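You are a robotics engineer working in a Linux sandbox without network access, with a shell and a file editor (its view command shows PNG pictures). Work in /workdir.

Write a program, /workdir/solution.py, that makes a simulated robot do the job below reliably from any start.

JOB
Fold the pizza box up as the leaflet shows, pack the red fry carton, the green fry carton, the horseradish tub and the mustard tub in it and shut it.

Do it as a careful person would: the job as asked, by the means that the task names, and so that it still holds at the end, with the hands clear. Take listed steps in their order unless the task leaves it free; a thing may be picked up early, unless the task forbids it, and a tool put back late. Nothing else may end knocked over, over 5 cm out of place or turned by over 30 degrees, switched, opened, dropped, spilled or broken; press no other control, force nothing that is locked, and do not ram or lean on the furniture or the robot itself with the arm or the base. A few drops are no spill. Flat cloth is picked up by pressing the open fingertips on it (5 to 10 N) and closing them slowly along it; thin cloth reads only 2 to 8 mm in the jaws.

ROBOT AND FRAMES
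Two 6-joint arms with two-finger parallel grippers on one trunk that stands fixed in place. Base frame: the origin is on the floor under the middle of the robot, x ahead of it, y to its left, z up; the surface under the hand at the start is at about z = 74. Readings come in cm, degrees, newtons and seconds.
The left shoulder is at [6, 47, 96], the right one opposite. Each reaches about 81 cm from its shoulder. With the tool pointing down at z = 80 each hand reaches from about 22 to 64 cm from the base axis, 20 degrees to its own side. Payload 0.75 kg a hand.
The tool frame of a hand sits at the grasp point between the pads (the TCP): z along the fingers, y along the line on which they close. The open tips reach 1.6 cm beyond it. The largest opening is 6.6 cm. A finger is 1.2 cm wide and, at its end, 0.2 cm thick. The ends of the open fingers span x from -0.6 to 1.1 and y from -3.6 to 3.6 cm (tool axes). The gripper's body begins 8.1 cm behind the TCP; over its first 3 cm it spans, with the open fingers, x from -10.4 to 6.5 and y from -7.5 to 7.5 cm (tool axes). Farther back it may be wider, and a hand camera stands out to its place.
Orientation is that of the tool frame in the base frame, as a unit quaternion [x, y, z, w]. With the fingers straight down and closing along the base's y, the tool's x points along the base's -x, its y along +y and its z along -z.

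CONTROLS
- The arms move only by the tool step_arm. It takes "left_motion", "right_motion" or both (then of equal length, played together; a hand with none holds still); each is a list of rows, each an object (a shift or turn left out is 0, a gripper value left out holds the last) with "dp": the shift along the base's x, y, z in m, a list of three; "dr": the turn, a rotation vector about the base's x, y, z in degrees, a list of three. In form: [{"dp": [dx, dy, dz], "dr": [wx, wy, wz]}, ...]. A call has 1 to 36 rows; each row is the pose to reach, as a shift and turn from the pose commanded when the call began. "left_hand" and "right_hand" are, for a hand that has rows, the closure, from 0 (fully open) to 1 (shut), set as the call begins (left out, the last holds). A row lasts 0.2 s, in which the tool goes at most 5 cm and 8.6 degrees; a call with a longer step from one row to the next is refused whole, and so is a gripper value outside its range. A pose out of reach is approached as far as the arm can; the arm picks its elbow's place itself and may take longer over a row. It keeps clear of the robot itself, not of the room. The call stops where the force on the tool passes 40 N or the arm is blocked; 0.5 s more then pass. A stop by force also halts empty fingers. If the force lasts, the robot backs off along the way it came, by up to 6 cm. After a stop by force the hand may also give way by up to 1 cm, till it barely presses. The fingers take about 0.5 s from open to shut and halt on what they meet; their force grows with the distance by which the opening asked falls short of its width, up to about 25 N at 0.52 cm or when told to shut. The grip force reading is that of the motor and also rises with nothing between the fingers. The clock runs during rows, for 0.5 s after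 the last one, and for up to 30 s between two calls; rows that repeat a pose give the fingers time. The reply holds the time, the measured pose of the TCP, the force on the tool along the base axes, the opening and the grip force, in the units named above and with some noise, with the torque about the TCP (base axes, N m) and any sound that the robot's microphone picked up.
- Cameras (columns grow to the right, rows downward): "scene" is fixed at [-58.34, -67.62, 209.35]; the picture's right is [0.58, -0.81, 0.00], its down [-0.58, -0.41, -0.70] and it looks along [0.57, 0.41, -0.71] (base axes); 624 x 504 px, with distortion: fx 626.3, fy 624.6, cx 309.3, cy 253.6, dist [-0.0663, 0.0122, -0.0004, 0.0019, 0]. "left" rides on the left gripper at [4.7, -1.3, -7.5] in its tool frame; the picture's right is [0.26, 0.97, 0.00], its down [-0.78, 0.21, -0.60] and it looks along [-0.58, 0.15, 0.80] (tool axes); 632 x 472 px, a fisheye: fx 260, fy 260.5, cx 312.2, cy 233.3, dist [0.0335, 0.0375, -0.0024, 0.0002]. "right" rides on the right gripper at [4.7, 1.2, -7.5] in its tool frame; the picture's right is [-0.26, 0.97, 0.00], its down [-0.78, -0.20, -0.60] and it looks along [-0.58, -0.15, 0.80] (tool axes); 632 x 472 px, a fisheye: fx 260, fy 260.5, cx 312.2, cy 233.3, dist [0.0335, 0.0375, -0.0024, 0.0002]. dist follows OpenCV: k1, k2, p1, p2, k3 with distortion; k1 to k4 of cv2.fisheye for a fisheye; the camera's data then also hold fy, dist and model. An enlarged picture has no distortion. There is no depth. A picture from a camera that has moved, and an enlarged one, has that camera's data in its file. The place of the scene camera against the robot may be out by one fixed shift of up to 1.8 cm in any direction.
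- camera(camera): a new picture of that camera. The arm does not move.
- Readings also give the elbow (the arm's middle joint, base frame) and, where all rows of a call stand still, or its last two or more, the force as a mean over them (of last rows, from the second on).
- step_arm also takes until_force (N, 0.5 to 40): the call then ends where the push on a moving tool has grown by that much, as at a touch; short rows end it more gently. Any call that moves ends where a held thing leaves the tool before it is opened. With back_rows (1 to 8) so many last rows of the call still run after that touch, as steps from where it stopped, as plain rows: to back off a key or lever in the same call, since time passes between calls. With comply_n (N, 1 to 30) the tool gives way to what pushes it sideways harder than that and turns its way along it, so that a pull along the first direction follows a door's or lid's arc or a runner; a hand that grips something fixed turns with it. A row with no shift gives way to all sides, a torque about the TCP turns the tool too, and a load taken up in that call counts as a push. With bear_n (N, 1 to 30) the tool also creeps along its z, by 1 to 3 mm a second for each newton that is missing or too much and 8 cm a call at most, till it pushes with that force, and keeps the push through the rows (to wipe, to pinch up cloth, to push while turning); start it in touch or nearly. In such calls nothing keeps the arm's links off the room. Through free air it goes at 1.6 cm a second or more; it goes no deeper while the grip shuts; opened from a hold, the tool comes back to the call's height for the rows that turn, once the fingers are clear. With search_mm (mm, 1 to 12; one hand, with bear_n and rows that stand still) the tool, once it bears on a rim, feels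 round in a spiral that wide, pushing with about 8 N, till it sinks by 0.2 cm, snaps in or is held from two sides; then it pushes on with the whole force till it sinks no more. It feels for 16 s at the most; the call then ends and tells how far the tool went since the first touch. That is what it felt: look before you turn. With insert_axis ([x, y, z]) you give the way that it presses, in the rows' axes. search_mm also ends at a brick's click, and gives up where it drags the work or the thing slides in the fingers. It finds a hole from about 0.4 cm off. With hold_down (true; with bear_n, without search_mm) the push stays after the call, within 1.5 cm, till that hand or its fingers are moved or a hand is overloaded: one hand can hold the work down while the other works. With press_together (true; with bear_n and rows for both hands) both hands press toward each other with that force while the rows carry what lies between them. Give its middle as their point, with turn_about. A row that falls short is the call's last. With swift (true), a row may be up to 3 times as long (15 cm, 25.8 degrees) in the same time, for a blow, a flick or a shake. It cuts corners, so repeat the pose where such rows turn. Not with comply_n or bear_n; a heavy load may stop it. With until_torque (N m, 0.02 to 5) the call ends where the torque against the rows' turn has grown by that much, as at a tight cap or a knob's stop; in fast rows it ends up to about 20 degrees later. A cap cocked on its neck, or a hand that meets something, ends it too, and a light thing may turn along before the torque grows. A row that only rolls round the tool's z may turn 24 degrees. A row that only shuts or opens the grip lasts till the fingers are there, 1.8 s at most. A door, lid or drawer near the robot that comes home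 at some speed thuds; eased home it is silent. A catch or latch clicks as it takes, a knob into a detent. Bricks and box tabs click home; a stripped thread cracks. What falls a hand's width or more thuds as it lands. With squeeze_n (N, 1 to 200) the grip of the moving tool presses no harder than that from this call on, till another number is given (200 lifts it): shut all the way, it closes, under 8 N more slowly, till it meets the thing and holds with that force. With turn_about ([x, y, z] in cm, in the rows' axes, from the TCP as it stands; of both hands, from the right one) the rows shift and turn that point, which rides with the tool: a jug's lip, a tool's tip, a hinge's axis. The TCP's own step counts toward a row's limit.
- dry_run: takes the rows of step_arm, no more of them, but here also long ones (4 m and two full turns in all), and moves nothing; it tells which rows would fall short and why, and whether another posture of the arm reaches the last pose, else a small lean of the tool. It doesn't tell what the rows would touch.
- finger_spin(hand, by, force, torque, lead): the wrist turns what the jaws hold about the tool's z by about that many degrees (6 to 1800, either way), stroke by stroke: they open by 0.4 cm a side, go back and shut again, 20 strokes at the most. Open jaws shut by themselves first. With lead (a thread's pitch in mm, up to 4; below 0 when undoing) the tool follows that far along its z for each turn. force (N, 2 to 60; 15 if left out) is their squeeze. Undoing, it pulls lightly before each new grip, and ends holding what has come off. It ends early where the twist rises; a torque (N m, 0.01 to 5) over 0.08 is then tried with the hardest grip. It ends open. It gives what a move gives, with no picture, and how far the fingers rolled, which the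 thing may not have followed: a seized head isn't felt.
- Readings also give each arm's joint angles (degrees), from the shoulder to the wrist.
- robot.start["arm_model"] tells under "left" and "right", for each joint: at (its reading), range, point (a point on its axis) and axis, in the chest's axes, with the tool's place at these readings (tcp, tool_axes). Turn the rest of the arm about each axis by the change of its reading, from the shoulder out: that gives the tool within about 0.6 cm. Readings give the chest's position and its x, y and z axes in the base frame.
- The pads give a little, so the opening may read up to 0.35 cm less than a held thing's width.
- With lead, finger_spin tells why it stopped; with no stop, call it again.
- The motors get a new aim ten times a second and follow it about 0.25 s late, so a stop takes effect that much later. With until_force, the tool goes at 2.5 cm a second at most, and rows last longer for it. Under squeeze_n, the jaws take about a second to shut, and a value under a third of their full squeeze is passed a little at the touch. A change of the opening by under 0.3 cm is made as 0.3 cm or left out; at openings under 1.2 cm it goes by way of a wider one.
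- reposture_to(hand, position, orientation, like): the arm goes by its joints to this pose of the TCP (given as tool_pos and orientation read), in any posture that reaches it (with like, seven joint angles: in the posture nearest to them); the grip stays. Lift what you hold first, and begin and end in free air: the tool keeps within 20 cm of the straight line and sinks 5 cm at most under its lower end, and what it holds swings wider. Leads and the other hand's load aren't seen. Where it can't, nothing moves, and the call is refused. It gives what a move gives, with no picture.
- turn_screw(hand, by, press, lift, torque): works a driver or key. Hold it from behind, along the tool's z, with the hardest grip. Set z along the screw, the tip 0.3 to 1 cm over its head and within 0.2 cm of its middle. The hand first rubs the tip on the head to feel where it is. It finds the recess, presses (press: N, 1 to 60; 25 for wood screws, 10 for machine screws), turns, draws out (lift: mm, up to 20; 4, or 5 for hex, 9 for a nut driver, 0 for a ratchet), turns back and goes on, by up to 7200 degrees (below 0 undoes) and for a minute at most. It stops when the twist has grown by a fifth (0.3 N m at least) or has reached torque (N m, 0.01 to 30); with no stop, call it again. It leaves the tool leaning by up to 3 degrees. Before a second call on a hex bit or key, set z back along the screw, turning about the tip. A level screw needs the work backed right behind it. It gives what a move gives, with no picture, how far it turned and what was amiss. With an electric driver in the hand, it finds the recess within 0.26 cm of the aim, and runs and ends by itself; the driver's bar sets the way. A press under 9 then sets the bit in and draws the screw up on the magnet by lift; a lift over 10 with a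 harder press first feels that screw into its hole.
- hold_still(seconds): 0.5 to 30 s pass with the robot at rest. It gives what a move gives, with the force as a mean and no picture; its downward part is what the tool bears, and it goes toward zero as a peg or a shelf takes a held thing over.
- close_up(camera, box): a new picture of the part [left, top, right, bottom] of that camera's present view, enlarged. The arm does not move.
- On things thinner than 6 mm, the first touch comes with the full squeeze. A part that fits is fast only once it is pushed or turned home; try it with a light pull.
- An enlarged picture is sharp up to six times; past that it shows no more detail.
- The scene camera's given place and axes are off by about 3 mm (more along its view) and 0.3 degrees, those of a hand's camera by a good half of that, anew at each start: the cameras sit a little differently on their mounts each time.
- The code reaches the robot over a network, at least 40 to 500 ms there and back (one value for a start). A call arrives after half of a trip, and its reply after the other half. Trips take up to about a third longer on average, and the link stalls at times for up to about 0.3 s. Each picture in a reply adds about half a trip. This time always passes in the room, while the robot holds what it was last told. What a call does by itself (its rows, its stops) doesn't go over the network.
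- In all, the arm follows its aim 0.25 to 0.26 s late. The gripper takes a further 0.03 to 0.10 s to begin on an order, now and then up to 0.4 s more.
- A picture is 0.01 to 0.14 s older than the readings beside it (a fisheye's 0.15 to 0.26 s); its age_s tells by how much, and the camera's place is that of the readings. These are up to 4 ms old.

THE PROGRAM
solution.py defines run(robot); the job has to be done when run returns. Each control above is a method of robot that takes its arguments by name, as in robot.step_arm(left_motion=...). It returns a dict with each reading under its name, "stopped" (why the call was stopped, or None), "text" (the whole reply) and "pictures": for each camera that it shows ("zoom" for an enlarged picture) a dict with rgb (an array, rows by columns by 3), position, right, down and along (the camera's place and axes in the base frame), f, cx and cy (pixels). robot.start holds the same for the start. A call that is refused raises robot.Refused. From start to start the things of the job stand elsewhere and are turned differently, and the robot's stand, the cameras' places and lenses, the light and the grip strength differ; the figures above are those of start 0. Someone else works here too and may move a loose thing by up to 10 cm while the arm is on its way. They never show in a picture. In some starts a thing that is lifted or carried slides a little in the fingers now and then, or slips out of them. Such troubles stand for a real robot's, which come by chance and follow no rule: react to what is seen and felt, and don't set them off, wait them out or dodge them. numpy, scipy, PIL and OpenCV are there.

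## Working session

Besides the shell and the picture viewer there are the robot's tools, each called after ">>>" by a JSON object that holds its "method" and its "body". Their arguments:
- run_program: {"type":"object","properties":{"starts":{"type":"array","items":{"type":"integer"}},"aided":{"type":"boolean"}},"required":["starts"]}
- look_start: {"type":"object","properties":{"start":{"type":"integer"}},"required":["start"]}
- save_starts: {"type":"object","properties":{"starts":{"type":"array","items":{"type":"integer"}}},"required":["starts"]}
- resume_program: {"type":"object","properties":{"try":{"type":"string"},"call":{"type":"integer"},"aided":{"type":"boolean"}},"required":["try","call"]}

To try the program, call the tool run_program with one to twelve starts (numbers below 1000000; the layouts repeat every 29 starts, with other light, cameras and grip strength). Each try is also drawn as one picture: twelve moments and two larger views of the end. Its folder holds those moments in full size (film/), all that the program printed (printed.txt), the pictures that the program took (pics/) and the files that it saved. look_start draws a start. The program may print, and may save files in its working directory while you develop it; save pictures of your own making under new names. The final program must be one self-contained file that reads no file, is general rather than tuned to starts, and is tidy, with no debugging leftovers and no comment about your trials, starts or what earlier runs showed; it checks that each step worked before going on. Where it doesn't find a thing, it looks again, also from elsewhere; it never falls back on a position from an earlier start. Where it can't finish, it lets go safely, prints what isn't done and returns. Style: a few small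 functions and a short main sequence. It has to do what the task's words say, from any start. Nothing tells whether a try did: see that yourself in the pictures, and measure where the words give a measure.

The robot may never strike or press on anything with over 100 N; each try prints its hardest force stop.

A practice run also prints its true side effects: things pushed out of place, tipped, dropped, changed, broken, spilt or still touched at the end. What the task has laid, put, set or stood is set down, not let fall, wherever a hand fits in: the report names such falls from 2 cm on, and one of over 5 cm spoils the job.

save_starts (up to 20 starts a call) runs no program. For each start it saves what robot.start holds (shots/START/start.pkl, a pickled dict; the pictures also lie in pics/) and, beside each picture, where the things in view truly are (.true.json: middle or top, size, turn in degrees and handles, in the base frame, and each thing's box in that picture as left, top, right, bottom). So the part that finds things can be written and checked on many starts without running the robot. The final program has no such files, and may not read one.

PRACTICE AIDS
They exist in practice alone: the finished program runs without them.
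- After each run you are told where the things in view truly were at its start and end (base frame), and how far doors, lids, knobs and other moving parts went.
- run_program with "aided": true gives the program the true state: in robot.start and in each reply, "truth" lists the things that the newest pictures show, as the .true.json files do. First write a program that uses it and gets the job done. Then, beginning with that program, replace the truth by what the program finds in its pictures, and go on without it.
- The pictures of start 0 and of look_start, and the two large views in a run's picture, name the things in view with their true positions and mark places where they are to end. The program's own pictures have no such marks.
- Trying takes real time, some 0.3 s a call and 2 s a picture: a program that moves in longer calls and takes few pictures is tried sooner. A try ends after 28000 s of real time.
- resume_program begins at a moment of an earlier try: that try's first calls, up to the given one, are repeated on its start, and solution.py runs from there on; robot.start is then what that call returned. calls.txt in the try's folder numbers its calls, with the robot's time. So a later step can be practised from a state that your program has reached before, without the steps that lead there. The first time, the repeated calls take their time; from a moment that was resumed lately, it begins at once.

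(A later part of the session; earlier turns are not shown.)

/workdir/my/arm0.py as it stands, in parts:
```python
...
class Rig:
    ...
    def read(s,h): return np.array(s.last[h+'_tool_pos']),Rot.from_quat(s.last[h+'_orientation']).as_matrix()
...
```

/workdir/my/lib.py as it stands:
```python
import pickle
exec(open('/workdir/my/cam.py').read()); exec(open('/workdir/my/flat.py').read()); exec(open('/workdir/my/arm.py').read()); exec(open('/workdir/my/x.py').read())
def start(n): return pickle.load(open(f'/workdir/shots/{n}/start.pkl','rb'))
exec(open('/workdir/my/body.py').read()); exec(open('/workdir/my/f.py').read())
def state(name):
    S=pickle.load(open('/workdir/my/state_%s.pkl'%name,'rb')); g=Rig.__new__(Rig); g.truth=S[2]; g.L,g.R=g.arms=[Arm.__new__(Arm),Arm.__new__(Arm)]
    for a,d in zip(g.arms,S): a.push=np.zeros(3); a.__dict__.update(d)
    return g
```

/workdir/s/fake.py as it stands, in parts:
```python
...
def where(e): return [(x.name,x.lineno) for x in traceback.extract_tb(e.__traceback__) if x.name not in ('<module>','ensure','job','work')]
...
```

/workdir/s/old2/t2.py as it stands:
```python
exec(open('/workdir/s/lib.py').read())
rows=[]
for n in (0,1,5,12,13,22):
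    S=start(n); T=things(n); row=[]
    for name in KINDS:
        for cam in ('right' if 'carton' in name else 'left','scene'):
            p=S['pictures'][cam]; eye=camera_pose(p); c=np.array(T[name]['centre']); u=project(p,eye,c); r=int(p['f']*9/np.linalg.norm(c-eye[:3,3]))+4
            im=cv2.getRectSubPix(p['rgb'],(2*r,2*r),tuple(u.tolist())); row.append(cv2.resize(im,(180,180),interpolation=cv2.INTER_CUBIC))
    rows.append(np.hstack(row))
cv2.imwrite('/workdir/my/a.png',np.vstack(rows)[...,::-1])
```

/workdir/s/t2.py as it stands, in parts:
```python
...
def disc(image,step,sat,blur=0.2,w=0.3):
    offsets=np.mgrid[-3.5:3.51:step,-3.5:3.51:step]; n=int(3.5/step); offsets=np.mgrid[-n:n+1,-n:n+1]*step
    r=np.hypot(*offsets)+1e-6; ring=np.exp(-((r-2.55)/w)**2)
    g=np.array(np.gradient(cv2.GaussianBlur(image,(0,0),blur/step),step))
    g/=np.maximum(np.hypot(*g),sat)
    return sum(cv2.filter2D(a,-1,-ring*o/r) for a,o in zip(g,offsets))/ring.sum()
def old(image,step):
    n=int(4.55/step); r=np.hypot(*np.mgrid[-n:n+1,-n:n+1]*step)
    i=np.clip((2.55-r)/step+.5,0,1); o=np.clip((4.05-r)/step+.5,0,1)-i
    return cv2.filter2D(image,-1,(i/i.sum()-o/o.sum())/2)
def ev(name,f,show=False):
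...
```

```bash
cd /workdir/s; cat dev.py t2.py fd.py lib.py ev.py res.sh all.sh pk.py tr.py
```

```text
import pickle, os, time
np.set_printoptions(precision=2,suppress=True,linewidth=200)
NAMES={'front':'front wall','top':'wall top','inner':'inner wall','back':'back wall','lid':'lid','flap':'lid flap'}
for _s,_w in ((1,'right'),(-1,'left')):
    NAMES['side',_s]=_w+' side'; NAMES['wing',_s]=_w+' lid wing'; NAMES['front ear',_s]=_w+' front ear'; NAMES['back ear',_s]=_w+' back ear'
SHORT={k:(k if isinstance(k,str) else {'side':'S','wing':'W','front ear':'FE','back ear':'BE'}[k[0]]+'+-'[k[1]<0]) for k in NAMES}
TRUST=False
def say(*a):
    with open('res.txt','a') as f: print(*a,file=f)
class Spy:
    def __init__(s,robot,truth=None,n=0):
        s.r=robot; s.start=robot.start; s.Refused=robot.Refused; s.truth=truth or {}; s.n=n; s.k=0; s.see(robot.start)
    def see(s,r):
        s.fresh={t['name'].replace('pizza box ',''):t for t in r.get('truth',[])}; s.truth.update(s.fresh)
        for k,p in r.get('pictures',{}).items(): p['file']='%03d_%s'%(s.n*(r is not s.start),k); p['k']=s.k; s.k+=r is not s.start
        if 'clock' in r: s.clock=r['clock']
        if r.get('stopped'): say('STOP',r['stopped'][:110])
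        for l in r.get('text','').split('\n'):
            if any(w in l for w in ('sound','click','thud','heard','short','crack')): say('TEXT',l[:200])
        return r
    def __getattr__(s,k):
        def f(**kw):
            s.n+=1; return s.see(getattr(s.r,k)(**kw))
        return f
def truebox(rig):
    t=rig.robot.truth; b=t['pizza box']
    return Box((*b['centre'][:2],b['yaw']),{k:t[v]['now'] for k,v in NAMES.items() if v in t})
def trueitem(rig,name):
    t=rig.robot.truth[name]; was=rig.items.get(name,np.eye(4)); y0=np.degrees(np.arctan2(was[1,0],was[0,0]))
    return standing(*t['centre'][:2],y0+((t['yaw']-y0)%180-90)*(KINDS[name] is CARTON),t['foot_top_z'][0]-TABLE)
_was={}
def tell(rig,tag,*more):
    if 'pizza box' not in rig.robot.truth: return say(f"[{rig.robot.n} {rig.robot.clock:.0f}s]",tag,*more)
    b=rig.robot.truth['pizza box']; a=truebox(rig).angles
    say(f"[{rig.robot.n} {rig.robot.clock:.0f}s]",tag,*more,'|',*b['centre'],b['yaw'],b['tilt'] or '',*[f"{SHORT[k]}={v:.0f}" for k,v in a.items() if abs(v-_was.get(k,0))>1.5]); _was.update({k:v for k,v in a.items() if abs(v-_was.get(k,0))>1.5})
def tip(arm,H,off=0): return carry(inv(H),carry(arm.tool(),(0.27,off,1.6)))
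def state(rig):
    d={k:v for k,v in rig.__dict__.items() if k not in ('robot','arms','box','greys','held','scene','front')}
    d['items']=dict(d['items'])
    return dict(front=rig.front and rig.front.name,rig=d,arms=[dict(a.__dict__) for a in rig.arms],box=rig.box and (rig.box.place,rig.box.angles),greys={k and k.name:v for k,v in rig.greys.items()},
        held=rig.held and (rig.held[0].name,*rig.held[1:]),scene={**rig.scene,'rgb':rig.scene['rgb'].shape},truth=dict(rig.robot.truth),n=rig.robot.n)
def restore(S,robot=None):
    rig=Rig.__new__(Rig); rig.tried=[]; rig.__dict__.update(S['rig']); rig.items=dict(rig.items); rig.robot=robot; rig.arms=[Arm.__new__(Arm),Arm.__new__(Arm)]
    for a,d in zip(rig.arms,S['arms']): a.__dict__.update(d)
    by={None:None,**{a.name:a for a in rig.arms}}
    rig.box=S['box'] and Box(*S['box']); rig.greys={by[k]:v for k,v in S['greys'].items()}; rig.held=S['held'] and (by[S['held'][0]],*S['held'][1:])
    rig.front=by[S.get('front')]
    rig.scene={**S['scene'],'rgb':np.zeros(S['scene']['rgb'],np.uint8)}
    return rig
def record(rig,kind,views=(),**k):
    with open('rec.pkl','ab') as f: pickle.dump(dict(kind=kind,views=[v.meta for v in views],**k),f)
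def save(rig,tag):
    record(rig,'state',tag=tag,state=state(rig))
def records(run):
    out=[]
    with open(f'/workdir/runs/{run}/rec.pkl','rb') as f:
        while f.peek(1): out.append(pickle.load(f))
    return out
def load(robot,run,n):
    S=[r['state'] for r in records(run) if r['kind']=='state' and r['state']['n']==n][-1]
    rig=restore(S,Spy(robot,S['truth'],n))
    if 'left_tool_pos' in robot.start: rig.note(robot.start)
    return rig
_view=View.__init__
def _init(s,rig,picture,arm=None):
    _view(s,rig,picture,arm); s.meta=dict(picture={k:v for k,v in picture.items() if k!='rgb'},arm=arm and arm.name,arms=[(a.q.copy(),a.width) for a in rig.arms])
View.__init__=_init
_track,_find,_fit,_chart,_ensure=track,find,fit,chart,ensure
def aided(rig): return rig.robot is not None and 'pizza box' in rig.robot.truth
def traced(e):
    import traceback; return [(x.name,x.lineno) for x in traceback.extract_tb(e.__traceback__)][1:]
def track(rig,views,expect,sure):
    S=state(rig)
    if aided(rig): rig.wait(0.5)
    fresh=dict(rig.robot.fresh); record(rig,'track',views,state=S,expect=expect,sure=sure,truth=fresh)
    share=_track(rig,views,expect,sure); box=rig.box
    if 'pizza box' in fresh:
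        t=truebox(rig); d=box.place-t.place; d[2]=(d[2]+180)%360-180
        bad=[f"{SHORT[k]} {v:.0f}/{t.angles[k]:.0f}" for k,v in box.angles.items() if NAMES[k] in fresh and abs(v-t.angles[k])>(7 if k in expect or k in ('back','lid') else 14)]
        if bad or np.abs(d/(.4,.4,1.5)).max()>1 or share<.7: say('  seen off',rig.robot.n,d,'%.2f'%share,*bad)
    elif expect or share<.7: say('  seen',box.place,'%.2f'%share,*[f"{SHORT[k]}={box.angles[k]:.0f}" for k in expect])
def find(rig,name,views,*area):
    S=state(rig); ok=_find(rig,name,views,*area)
    if aided(rig) and len(views)<6: rig.wait(0.5)
    record(rig,'find',views,state=S,name=name,area=area,truth=dict(rig.robot.truth),fresh=name in rig.robot.fresh)
    if aided(rig) and name in rig.robot.truth:
        T=trueitem(rig,name); t=rig.robot.truth[name]
        say('   true',t['centre'],t['tilt'] or '','in box',carry(inv(truebox(rig).floor),T[:3,3]),'off',gap(T,rig.items[name])[[0,1,5]] if ok else None,'' if name in rig.robot.fresh else 'stale')
        if TRUST: rig.items[name]=T; return True
    return ok
def chart(rig,views):
    record(rig,'chart',views,state=state(rig)); rig.edge=20; _chart(rig,views)
def ensure(rig,step,*a):
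    save(rig,step.__name__); say('--',rig.robot.n,step.__name__,a[-1]); _ensure(rig,step,*a)
_note=Rig.note
def _logged(rig,reply):
    _note(rig,reply)
    if isinstance(rig.robot,Spy):
        with open('log.txt','a') as f: print(rig.robot.n,reply.get('clock'),*[f"{a.name[0]} {a.tool()[:3,3]} e{gap(a.tool(a.goal),a.tool()).round(1)} F{a.force.round()} w{a.width} |" for a in rig.arms],reply.get('stopped') or '',file=f)
    return reply
Rig.note=_logged
def finish(robot,run,n,first):
    rig=load(robot,run,n)
    for step in steps(rig)[first:]: ensure(rig,*step)
    withdraw(rig)
def peek(rig,arm):
    p=close_view(rig,rig.box.points(),8).picture; rig.look(arm.name); rig.wait(0.5); tell(rig,'peek',p['k'],arm.force.round())
main=job=run
def run(robot):
    try: main(Spy(robot))
    except Exception as e:
        import traceback; say('ERROR',repr(e)[:200],[(x.name,x.lineno) for x in traceback.extract_tb(e.__traceback__)][1:])
exec(open('lib.py').read())
D=pickle.load(open('/tmp/tubs.pkl','rb'))
def disc(image,step,sat,blur=0.2,w=0.3):
    offsets=np.mgrid[-3.5:3.51:step,-3.5:3.51:step]; n=int(3.5/step); offsets=np.mgrid[-n:n+1,-n:n+1]*step
    r=np.hypot(*offsets)+1e-6; ring=np.exp(-((r-2.55)/w)**2)
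    g=np.array(np.gradient(cv2.GaussianBlur(image,(0,0),blur/step),step))
    g/=np.maximum(np.hypot(*g),sat)
    return sum(cv2.filter2D(a,-1,-ring*o/r) for a,o in zip(g,offsets))/ring.sum()
def old(image,step):
    n=int(4.55/step); r=np.hypot(*np.mgrid[-n:n+1,-n:n+1]*step)
    i=np.clip((2.55-r)/step+.5,0,1); o=np.clip((4.05-r)/step+.5,0,1)-i
    return cv2.filter2D(image,-1,(i/i.sum()-o/o.sum())/2)
def ev(name,f,show=False):
    T,F,E=[],[],[]
    for run,k,nm,nv,area,t,P,e,raw,fresh in D:
        if nm!=name: continue
        step=float(P[1,0,0]-P[0,0,0]); S=f(e,raw,step); d=np.linalg.norm(P-t[:2],axis=2)
        if d.min()>.5: continue
        T.append(S[d<1.5].max()); F.append(S[d>3].max()); E.append(d.flat[np.where(d<3,S,-9).argmax()])
        if show and (T[-1]<.55 or F[-1]>.45): print('   ',run,k,nv,'%.2f %.2f'%(T[-1],F[-1]),P.reshape(-1,2)[np.where(d>3,S,-9).argmax()],t)
    print(name[:5],'true',np.sort(T)[:6].round(2),'false',np.sort(F)[-6:].round(2),'margin',np.sort(np.subtract(T,F))[:4].round(2),'err',np.percentile(E,[50,90,100]).round(2))
ev('horseradish tub',lambda e,raw,s:old(e,s))
for sat in (.1,.2,.35):
    print(sat); ev('horseradish tub',lambda e,raw,s:disc(raw,s,sat),sat==.2)
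ev('horseradish tub',lambda e,raw,s:(disc(raw,s,.2)+old(e,s))/2,True)
ev('horseradish tub',lambda e,raw,s:disc(e,s,.4))
ev('mustard tub',lambda e,raw,s:old(e,s))
ev('mustard tub',lambda e,raw,s:disc(e,s,.5),True)
ev('mustard tub',lambda e,raw,s:(disc(e,s,.5)+old(e,s))/2,True)
exec(open('lib.py').read())
def cases(pattern='07[4-9]*'):
    for d in sorted(glob.glob('/workdir/runs/'+pattern)):
        run=d.split('/')[-1]
        if not os.path.exists(d+'/rec.pkl') or run[:3]=='077': continue
        for k,r in enumerate(records(run)):
            if r['kind']=='find' and r['name'] in r['truth']: yield run,k,r
import pickle,time,json,glob,sys,re
for f in ('a_geo','b_arm','c_box','d_cam','d_fit','e_move','e_survey','f_fold','g_pack','h_main','i_run','dev'): exec(compile(open(f'/workdir/s/{f}.py').read(),f,'exec'))
say=lambda *a: None
def start(n): return pickle.load(open(f'/workdir/shots/{n}/start.pkl','rb'))
def things(n):
    T={}
    for f in glob.glob(f'/workdir/shots/{n}/pics/*.true.json'):
        for t in json.load(open(f))['things']: T[t['name']]=t
    return T
_files={}
def picfile(run,p):
    if run not in _files: _files[run]=[(f,json.load(open(f))) for f in sorted(glob.glob(f'/workdir/runs/{run}/pics/*.json'),key=lambda f:int(f.split('/')[-1].split('_')[0])) if 'true' not in f]
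    n,cam=p['file'].split('_'); n=int(n)
    if n==0: return f'/workdir/runs/{run}/pics/000_{cam}.png'
    return [f for f,j in _files[run] if not f.split('/')[-1].startswith('000')][p['k']][:-4]+'png'
def revive(run,r):
    rig=restore(r['state']); keep=[(a.q,a.width) for a in rig.arms]; V=[]
    for m in r['views']:
        for a,(q,w) in zip(rig.arms,m['arms']): a.q,a.width=q,w
        V.append(View(rig,{**m['picture'],'rgb':cv2.imread(picfile(run,m['picture']))[...,::-1]},{None:None,**{a.name:a for a in rig.arms}}[m['arm']]))
    for a,(q,w) in zip(rig.arms,keep): a.q,a.width=q,w
    return rig,V
def draw(rig,v,reach=.4,size=(400,300)):
    im=v.picture['rgb'][...,::-1].copy(); c=Contour(rig.box,v,reach); rim=rig.box.rim()
    for p,f in zip(v.pixels(rim[0][c.index]+c.face*rim[2][c.index]),c.found): cv2.circle(im,tuple(p.astype(int).tolist()),2,(0,255,0) if f else (0,0,255),-1)
    return cv2.resize(im,size,interpolation=cv2.INTER_AREA)
def show(ims,cols):
    ims=[im if im.ndim==3 else cv2.cvtColor(np.clip((im+1)*127,0,255).astype(np.uint8),cv2.COLOR_GRAY2BGR) for im in ims]
    ims=[cv2.resize(im,ims[0].shape[1::-1]) for im in ims]; ims+=[ims[0]*0]*(-len(ims)%cols)
    cv2.imwrite('/workdir/my/a.png',np.vstack([np.hstack(ims[k:k+cols]) for k in range(0,len(ims),cols)]))
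__name__='m'; exec(open('/workdir/s/tr.py').read())
EXP={'top':{'top':3,'inner':14}}
def replay(run,verbose=True,stop=None):
    R=[r for r in records(run) if r['kind']=='track']; mine=None; prev=None; out=[]; worst=[]
    for k,r in enumerate(R):
        t=truth_of(r)
        if not t or t.floor[2,3]<0 or r['truth']['pizza box']['centre'][2]<73: break
        rig,V=revive(run,r); e=dict(r['expect'])
        for a in rig.arms: a.learnt=getattr(a,'learnt',a.error)
        if mine is not None:
            place=mine.place if np.allclose(rig.box.place,prev.place,atol=1e-6) else rig.box.place
            rig.box=Box(place,{n:(v if abs(v-prev.angles[n])>1e-6 else mine.angles[n]) for n,v in rig.box.angles.items()})
        if set(e)=={'top'}: e={'inner':14*(e['top']>0)}
        if e.get('front')==50: e={'front':47,'top':39,'inner':16}
        for n in list(e):
            if n[0]=='side' and e[n]>50: e.update({('front ear',n[1]):-20,('back ear',n[1]):-20})
        t0=time.time(); share=_track(rig,V,e); mine=rig.box; prev=t
        d=mine.place-t.place; d[2]=(d[2]+180)%360-180
        bad=[f"{SHORT[n]} {v:.0f}/{t.angles[n]:.0f}" for n,v in mine.angles.items() if NAMES[n] in r['truth'] and abs(v-t.angles[n])>5]
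        hand=[gap(a.tool(a.q,a.learnt),a.tool())[:3] for a in rig.arms if any(v.arm is a for v in V)]
        out.append((*d,share))
        if verbose and (bad or np.abs(d/(0.5,0.5,2)).max()>1 or share<.5 or verbose>1): print(k,{SHORT[a]:b for a,b in e.items()} or '',d,'%.2f'%share,*bad,*(hand if verbose>1 else []))
        if k==stop: return rig,V,t
    out=np.array(out); print(run,len(out),'mean',out.mean(0),'sd',out.std(0),'minshare %.2f'%out[:,3].min())
if sys.argv[1:]:
    for run in sys.argv[1:]: replay(run)
#!/bin/bash
# res.sh run pattern-from
for d in /workdir/runs/$1_*; do echo "== $d"; sed -n "/${2:-.}/,\$p" $d/res.txt | cut -c1-${3:-170}; done
#!/bin/bash
cd /workdir/s; export OMP_NUM_THREADS=1 OPENBLAS_NUM_THREADS=1
L=${@:-$(seq 0 28)}; echo $L | tr ' ' '\n' | xargs -P2 -n4 python3 fake.py | sort -n | cut -c1-230
import sys,glob,cv2,numpy as np
ims=[]
for spec in sys.argv[2:]:
    run,ks=spec.split(':'); F=[f for f in sorted(glob.glob(f'/workdir/runs/{run}/pics/*.png'),key=lambda f:int(f.split('/')[-1].split('_')[0])) if not f.split('/')[-1].startswith('000')]
    for k in ks.split(','):
        im=cv2.resize(cv2.imread(F[int(k)]),(400,300),interpolation=cv2.INTER_AREA); cv2.putText(im,f'{run[4:]} {k}',(5,15),0,.5,(0,255,255)); ims.append(im)
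c=int(sys.argv[1]); ims+=[ims[0]*0]*(-len(ims)%c)
cv2.imwrite('/workdir/my/a.png',np.vstack([np.hstack(ims[k:k+c]) for k in range(0,len(ims),c)]))
exec(open('lib.py').read())
def truth_of(r):
    t=r['truth']; b=t.get('pizza box')
    return b and Box((*b['centre'][:2],b['yaw']),{**r['state']['box'][1],**r['expect'],**{k:t[v]['now'] for k,v in NAMES.items() if v in t}})
def wire(box,v,size=(400,300)):
    im=v.picture['rgb'][...,::-1].copy(); P=box.rim()[0]; vis=box.depth(v.eye[:3,3],P)>1-0.6/np.linalg.norm(P-v.eye[:3,3],axis=1)
    for p in v.pixels(P[vis]): cv2.circle(im,tuple(p.astype(int).tolist()),1,(0,255,0),-1)
    im[v.seen<.5]=im[v.seen<.5]*.6+(60,0,0)
    return cv2.resize(im,size,interpolation=cv2.INTER_AREA)
if __name__=='__main__':
    run=sys.argv[1]; R=[r for r in records(run) if r['kind']=='track']; print(len(R))
    print([(k,r['state']['n'],{SHORT[a]:b for a,b in r['expect'].items()}) for k,r in enumerate(R) if r['expect']])
    ims=[]
    for k in map(int,sys.argv[2:]):
        rig,V=revive(run,R[k]); ims+=[wire(truth_of(R[k]),v) for v in V[:2]]
    if ims: show(ims,4)
```

```bash
cd /workdir/s; cat > t3.py <<'E'
exec(open('t2.py').read().split("def ev(")[0])
for w in (.5,.65,.8):
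  for name in ('horseradish tub','mustard tub'):
    R={}
    for run,k,nm,nv,area,t,P,e,raw,fresh in D:
        if nm!=name: continue
        step=float(P[1,0,0]-P[0,0,0]); S=w*disc(raw if 'hor' in name else e,step,.2 if 'hor' in name else .5)+(1-w)*old(e,step); d=np.linalg.norm(P-t[:2],axis=2)
        if d.min()>.5: continue
        R.setdefault(step,[]).append((S[d<1.5].max(),S[d>3].max(),d.flat[np.where(d<3,S,-9).argmax()]))
    for step,v in R.items():
        v=np.array(v); print(w,name[:4],'%.1f'%step,len(v),'true',np.sort(v[:,0])[:5].round(2),'false',np.sort(v[:,1])[-4:].round(2),'err',np.percentile(v[:,2],[50,90,100]).round(2))
E
python3 t3.py
```

```text
0.5 hors 0.5 30 true [0.64 0.75 0.75 0.77 0.77] false [0.6  0.61 0.63 0.64] err [0.27 0.63 0.99]
0.5 hors 0.2 33 true [0.32 0.42 0.59 0.62 0.62] false [0.35 0.35 0.36 0.37] err [0.3  0.63 0.78]
0.5 hors 0.2 3 true [0.65 0.68 0.74] false [0.3  0.33 0.34] err [0.   0.27 0.34]
0.5 hors 0.4 10 true [0.57 0.61 0.62 0.62 0.63] false [0.29 0.3  0.3  0.34] err [0.2  0.41 0.47]
0.5 hors 0.4 2 true [0.34 0.5 ] false [0.32 0.5 ] err [0.67 0.72 0.73]
0.5 hors 0.2 1 true [0.63] false [0.33] err [0.51 0.51 0.51]
0.5 hors 0.4 1 true [0.69] false [0.41] err [0.34 0.34 0.34]
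0.5 must 0.5 18 true [0.71 0.72 0.8  0.8  0.8 ] false [0.55 0.56 0.57 0.58] err [0.45 0.64 1.03]
0.5 must 0.2 19 true [0.59 0.61 0.66 0.84 0.85] false [0.39 0.4  0.4  0.42] err [0.51 0.75 0.81]
0.5 must 0.2 4 true [0.81 0.85 0.87 0.9 ] false [0.34 0.35 0.35 0.35] err [0.4  0.57 0.6 ]
0.5 must 0.2 1 true [0.95] false [0.34] err [0.2 0.2 0.2]
0.5 must 0.2 6 true [0.79 0.82 0.83 0.87 0.94] false [0.32 0.32 0.32 0.34] err [0.26 0.52 0.65]
0.65 hors 0.5 30 true [0.69 0.82 0.82 0.82 0.82] false [0.64 0.68 0.7  0.71] err [0.27 0.63 0.99]
0.65 hors 0.2 33 true [0.33 0.41 0.68 0.7  0.7 ] false [0.37 0.37 0.38 0.39] err [0.3  0.63 0.78]
0.65 hors 0.2 3 true [0.73 0.77 0.8 ] false [0.32 0.36 0.36] err [0.   0.27 0.34]
0.65 hors 0.4 10 true [0.66 0.69 0.7  0.7  0.7 ] false [0.32 0.33 0.37 0.37] err [0.35 0.45 0.87]
0.65 hors 0.4 2 true [0.36 0.56] false [0.35 0.53] err [0.67 0.72 0.73]
0.65 hors 0.2 1 true [0.69] false [0.34] err [0.51 0.51 0.51]
0.65 hors 0.4 1 true [0.78] false [0.45] err [0.34 0.34 0.34]
0.65 must 0.5 18 true [0.77 0.78 0.83 0.84 0.84] false [0.6  0.62 0.63 0.63] err [0.45 0.64 1.03]
0.65 must 0.2 19 true [0.61 0.62 0.66 0.85 0.87] false [0.41 0.42 0.42 0.44] err [0.5  0.75 0.92]
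0.65 must 0.2 4 true [0.82 0.85 0.87 0.9 ] false [0.37 0.38 0.38 0.38] err [0.4  0.57 0.6 ]
0.65 must 0.2 1 true [0.96] false [0.36] err [0.2 0.2 0.2]
0.65 must 0.2 6 true [0.8  0.83 0.85 0.88 0.94] false [0.35 0.35 0.35 0.36] err [0.26 0.61 0.65]
0.8 hors 0.5 30 true [0.74 0.85 0.86 0.87 0.88] false [0.68 0.75 0.77 0.79] err [0.22 0.51 0.99]
0.8 hors 0.2 33 true [0.34 0.4  0.77 0.78 0.78] false [0.4  0.41 0.42 0.42] err [0.3  0.64 0.78]
0.8 hors 0.2 3 true [0.82 0.86 0.86] false [0.34 0.38 0.39] err [0.   0.27 0.34]
0.8 hors 0.4 10 true [0.75 0.76 0.77 0.78 0.78] false [0.35 0.36 0.39 0.45] err [0.4  0.46 0.87]
0.8 hors 0.4 2 true [0.39 0.62] false [0.38 0.57] err [0.67 0.72 0.73]
0.8 hors 0.2 1 true [0.74] false [0.36] err [0.51 0.51 0.51]
0.8 hors 0.4 1 true [0.87] false [0.5] err [0.34 0.34 0.34]
0.8 must 0.5 18 true [0.82 0.84 0.87 0.87 0.87] false [0.65 0.69 0.69 0.69] err [0.45 0.64 1.03]
0.8 must 0.2 19 true [0.62 0.63 0.66 0.86 0.89] false [0.43 0.44 0.45 0.46] err [0.5  0.78 0.92]
0.8 must 0.2 4 true [0.83 0.86 0.86 0.91] false [0.4  0.41 0.41 0.41] err [0.4  0.57 0.6 ]
0.8 must 0.2 1 true [0.96] false [0.39] err [0.2 0.2 0.2]
0.8 must 0.2 6 true [0.81 0.84 0.87 0.89 0.95] false [0.37 0.37 0.37 0.38] err [0.32 0.61 0.65]
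```

```bash
cd /workdir/s; cat > t3.py <<'E'
exec(open('t2.py').read().split("def ev(")[0])
for w in (.5,):
  for name in ('horseradish tub','mustard tub'):
   for kk in (1,2.5):
    R={}
    for run,k,nm,nv,area,t,P,e,raw,fresh in D:
        if nm!=name: continue
        I=raw*kk if 'hor' in name else e
        step=float(P[1,0,0]-P[0,0,0]); S=w*disc(I,step,.2*kk)+(1-w)*old(I,step); d=np.linalg.norm(P-t[:2],axis=2)
        if d.min()>.5: continue
        R.setdefault(round(step,1),[]).append((S[d<1.5].max(),S[d>3].max(),d.flat[np.where(d<3,S,-9).argmax()]))
    for step,v in R.items():
        v=np.array(v); print(kk,name[:4],'%.1f'%step,len(v),'true',np.sort(v[:,0])[:5].round(2),'false',np.sort(v[:,1])[-4:].round(2),'err',np.percentile(v[:,2],[50,90,100]).round(2))
E
python3 t3.py; grep -h "^find.*carton" /workdir/runs/076*/res.txt | awk '{print $5}' | sort -n | head -20 | tr '\n' ' '; for f in /workdir/runs/076*/res.txt; do grep -h "^find.*carton" $f | head -2 | awk '{print $5}'; done | tr '\n' ' '
```

```text
1 hors 0.5 30 true [0.51 0.61 0.61 0.61 0.61] false [0.49 0.51 0.52 0.53] err [0.27 0.63 0.99]
1 hors 0.2 37 true [0.24 0.31 0.52 0.55 0.56] false [0.3  0.3  0.31 0.31] err [0.3  0.62 0.78]
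1 hors 0.4 13 true [0.26 0.44 0.55 0.55 0.56] false [0.28 0.35 0.38 0.4 ] err [0.4  0.7  0.87]
2.5 hors 0.5 30 true [0.66 0.79 0.79 0.81 0.81] false [0.66 0.67 0.68 0.69] err [0.22 0.63 0.99]
2.5 hors 0.2 37 true [0.34 0.5  0.7  0.71 0.73] false [0.41 0.42 0.43 0.46] err [0.3  0.62 0.78]
2.5 hors 0.4 13 true [0.34 0.57 0.73 0.73 0.74] false [0.44 0.46 0.5  0.6 ] err [0.34 0.82 2.46]
1 must 0.5 18 true [0.74 0.74 0.8  0.81 0.81] false [0.57 0.59 0.59 0.6 ] err [0.45 0.64 1.03]
1 must 0.2 30 true [0.6  0.63 0.68 0.81 0.83] false [0.41 0.41 0.42 0.43] err [0.4  0.73 0.81]
2.5 must 0.5 18 true [0.71 0.72 0.8  0.8  0.8 ] false [0.55 0.56 0.57 0.58] err [0.45 0.64 1.03]
2.5 must 0.2 30 true [0.59 0.61 0.66 0.79 0.81] false [0.39 0.4  0.4  0.42] err [0.35 0.73 0.81]
0.44 0.5 0.52 0.53 0.6 0.6 0.62 0.62 0.62 0.63 0.64 0.65 0.68 0.69 0.69 0.69 0.7 0.7 0.71 0.71 0.84 0.87 0.74 0.62 0.77 0.83 0.77 0.6 0.82 0.83 0.81 0.84 0.84 0.82 0.82 0.84 
```

```bash
cd /workdir/runs; for d in 076*; do echo == $d; sed -n '/^-- .* roll_front/,/^-- .* push_ear/p' $d/res.txt | grep -v "^hold\|seen" | sed 's/|.*[0-9]\.[0-9]* *\([a-zA-Z]\)/| \1/' | cut -c1-80 | head -16; done
```

```text
== 076_start0
-- 259 roll_front inner
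[268 540s] closed 2.42 [ 5. -9.  2.] | front=89 top=95 inner=66
[269 541s] squeezed 2.25 [-7.  7.  5.] | top=90 inner=72
[270 543s] squeezed 1.89 [ 0. -1.  2.] | top=81 inner=86
[271 546s] squeezed 0.84 [ 3. -3.  6.] | top=71 inner=109
TEXT heard: click, click
[272 548s] pushed 16 0.9 [ 3. -5. 17.] | top=82 inner=99
[277 554s] DONE roll_front inner | 39.1 10.4 74.1 -179.0 
-- 277 push_ear ('back ear', 1)
== 076_start1
-- 234 roll_front inner
[244 484s] closed 2.48 [  4. -10.   3.] | front=89 top=96 inner=64 S-=90
[245 486s] squeezed 1.4 [-7.  8. 10.] | front=90 top=70 inner=102
[246 487s] squeezed 0.8 [ 4. -6. -3.] | inner=110
TEXT heard: click, click
[247 490s] pushed 16 0.88 [ 3. -4. 19.] | top=81 inner=99
[252 495s] DONE roll_front inner | 39.4 10.6 74.1 -177.0 
-- 252 push_ear ('back ear', 1)
== 076_start13
-- 229 roll_front inner
STOP stopped in row 4 (left hand): the force on the tool passed its limit at 44 
STOP stopped in row 9 (left hand): the force on the tool passed its limit at 46 
[239 446s] closed 1.05 [-1.  2.  4.] | front=89 top=75
[240 447s] squeezed 0.0 [-4.  1. 31.] | top=98 inner=27 S+=90 S-=90
[243 450s] squeezed 0.0 [-5.  5.  3.] | front=84 top=85 inner=33
[244 452s] pushed 16 0.0 [ 0. -2.  6.] | front=51 top=53 inner=21 S-=88
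[247 457s] squeezed 0.0 [-6.  5.  2.] | 41.6 15.5 74.1 -177.0 
[248 459s] pushed 16 0.0 [-2. -1.  7.] | 41.6 15.5 74.1 -177.0 
[254 465s] NOT DONE roll_front inner | front=48
slide left (array([0. , 0. , 0.4]), 0, 0, -1)
slide right (array([ 0. , 27. ,  0.4]), 135, 0, 1)
[284 513s] dragged | 40.9 12.8 74.1 -179.0 
[307 556s] closed 0.0 [ 8. -9. -5.] | front=88 top=96 inner=53 S-=90
[308 558s] squeezed 0.0 [ 6. -9. -6.] | 40.9 12.9 74.4 -179.0 1
[309 560s] pushed 16 0.03 [-8.  5. 20.] | 40.9 12.9 74.1 -179.0 
== 076_start17
-- 212 roll_front inner
[222 471s] closed 2.53 [ 2. -4.  0.] | front=89 top=97 inner=62 S+=90 FE+=90
[223 472s] squeezed 2.35 [-9.  9.  5.] | top=93 inner=68
[224 474s] squeezed 1.87 [-1.  2.  1.] | top=78 inner=89
[225 476s] squeezed 0.84 [ 0. -0.  4.] | top=70 inner=110
TEXT heard: click, click
[226 478s] pushed 16 0.9 [-1. -2. 21.] | top=83 inner=98
[231 484s] DONE roll_front inner | 38.7 9.9 74.1 -178.0 
-- 231 push_ear ('back ear', 1)
== 076_start19
-- 260 roll_front inner
[270 568s] closed 2.35 [ 2. -6.  7.] | front=90 top=97 inner=61 S-=90
[271 569s] squeezed 2.29 [-11.  10.   9.] | 40.9 9.7 74.1 -179.0 
[272 571s] squeezed 2.29 [-10.   9.   3.] | inner=63
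[273 573s] squeezed 2.26 [-6.  6. 13.] | 41.0 9.7 74.1 -179.0 
[274 575s] squeezed 2.26 [-7.  7.  3.] | 41.0 9.7 74.1 -179.0 
[275 576s] squeezed 2.23 [-4.  4.  8.] | 41.0 9.7 74.1 -179.0 
[276 579s] pushed 16 2.38 [ 1. -3. 20.] | 41.0 9.7 74.1 -179.0 
[277 581s] pushed 23 2.44 [-1. -2. 24.] | inner=65
[278 583s] pushed 30 2.55 [ 2. -4. 25.] | top=95
[279 585s] pushed 37 2.61 [ 5. -8. 27.] | inner=67
[282 591s] squeezed 0.96 [-7.  9. -0.] | 40.9 9.8 74.4 -179.0 2 top=69 inner=109
[283 593s] squeezed 0.84 [  7.  -8. -10.] | 41.0 9.8 74.4 -179.0 1
[284 595s] pushed 16 0.87 [ 2. -4. 15.] | top=76 inner=104 back=0
[287 600s] squeezed 0.84 [-10.  10.   3.] | top=79 inner=102
TEXT heard: click, click
== 076_start3
-- 241 roll_front inner
[251 524s] closed 2.28 [ 3. -6.  9.] | front=90 top=97 inner=62 S-=90 FE-=90
[252 525s] squeezed 2.22 [-9.  8. 11.] | 38.7 10.3 74.1 -179.0 
[253 527s] squeezed 2.22 [-8.  7.  6.] | inner=64
[254 529s] squeezed 2.2 [-5.  4. 19.] | 38.7 10.3 74.1 -180.0 
[255 531s] squeezed 2.18 [-6.  4.  8.] | 38.7 10.3 74.1 -180.0 
[256 532s] squeezed 2.18 [-1.  1. 12.] | top=95 inner=66
[257 534s] pushed 16 2.32 [ 2. -6. 24.] | 38.8 10.3 74.1 -180.0 
[258 537s] pushed 23 2.4 [ 2. -6. 26.] | 38.8 10.3 74.1 -180.0 
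[259 538s] pushed 30 2.52 [ 1. -8. 28.] | inner=68
[262 544s] squeezed 0.84 [-8.  8.  0.] | top=71 inner=109
TEXT heard: click, click
[263 546s] pushed 16 0.86 [ 1. -4. 17.] | top=80 inner=100
[268 552s] DONE roll_front inner | 38.7 10.4 74.1 -179.0 
-- 268 push_ear ('back ear', 1)
== 076_start6
-- 227 roll_front inner
[236 455s] closed 2.41 [  6. -11.  -2.] | front=89 top=96 inner=64 S-=90
[237 457s] squeezed 0.82 [-10.  10.   6.] | top=70 inner=110 S-=88
TEXT heard: click, click
[238 459s] pushed 16 0.91 [ 4. -6. 11.] | top=80 inner=100
[243 464s] DONE roll_front inner | 39.6 10.8 74.1 -176.0 
-- 243 push_ear ('back ear', 1)
== 076_start8
-- 320 roll_front inner
[329 642s] closed 2.4 [ 1.  8. -2.] | front=89 top=96 inner=64
[330 644s] squeezed 0.82 [ -9. -10.   8.] | top=70 inner=111
TEXT heard: click, click
[331 646s] pushed 16 0.92 [ 4.  6. 10.] | top=80 inner=100
[336 652s] DONE roll_front inner | 39.5 -10.3 74.1 -3.0 
-- 336 push_ear ('back ear', -1)
```

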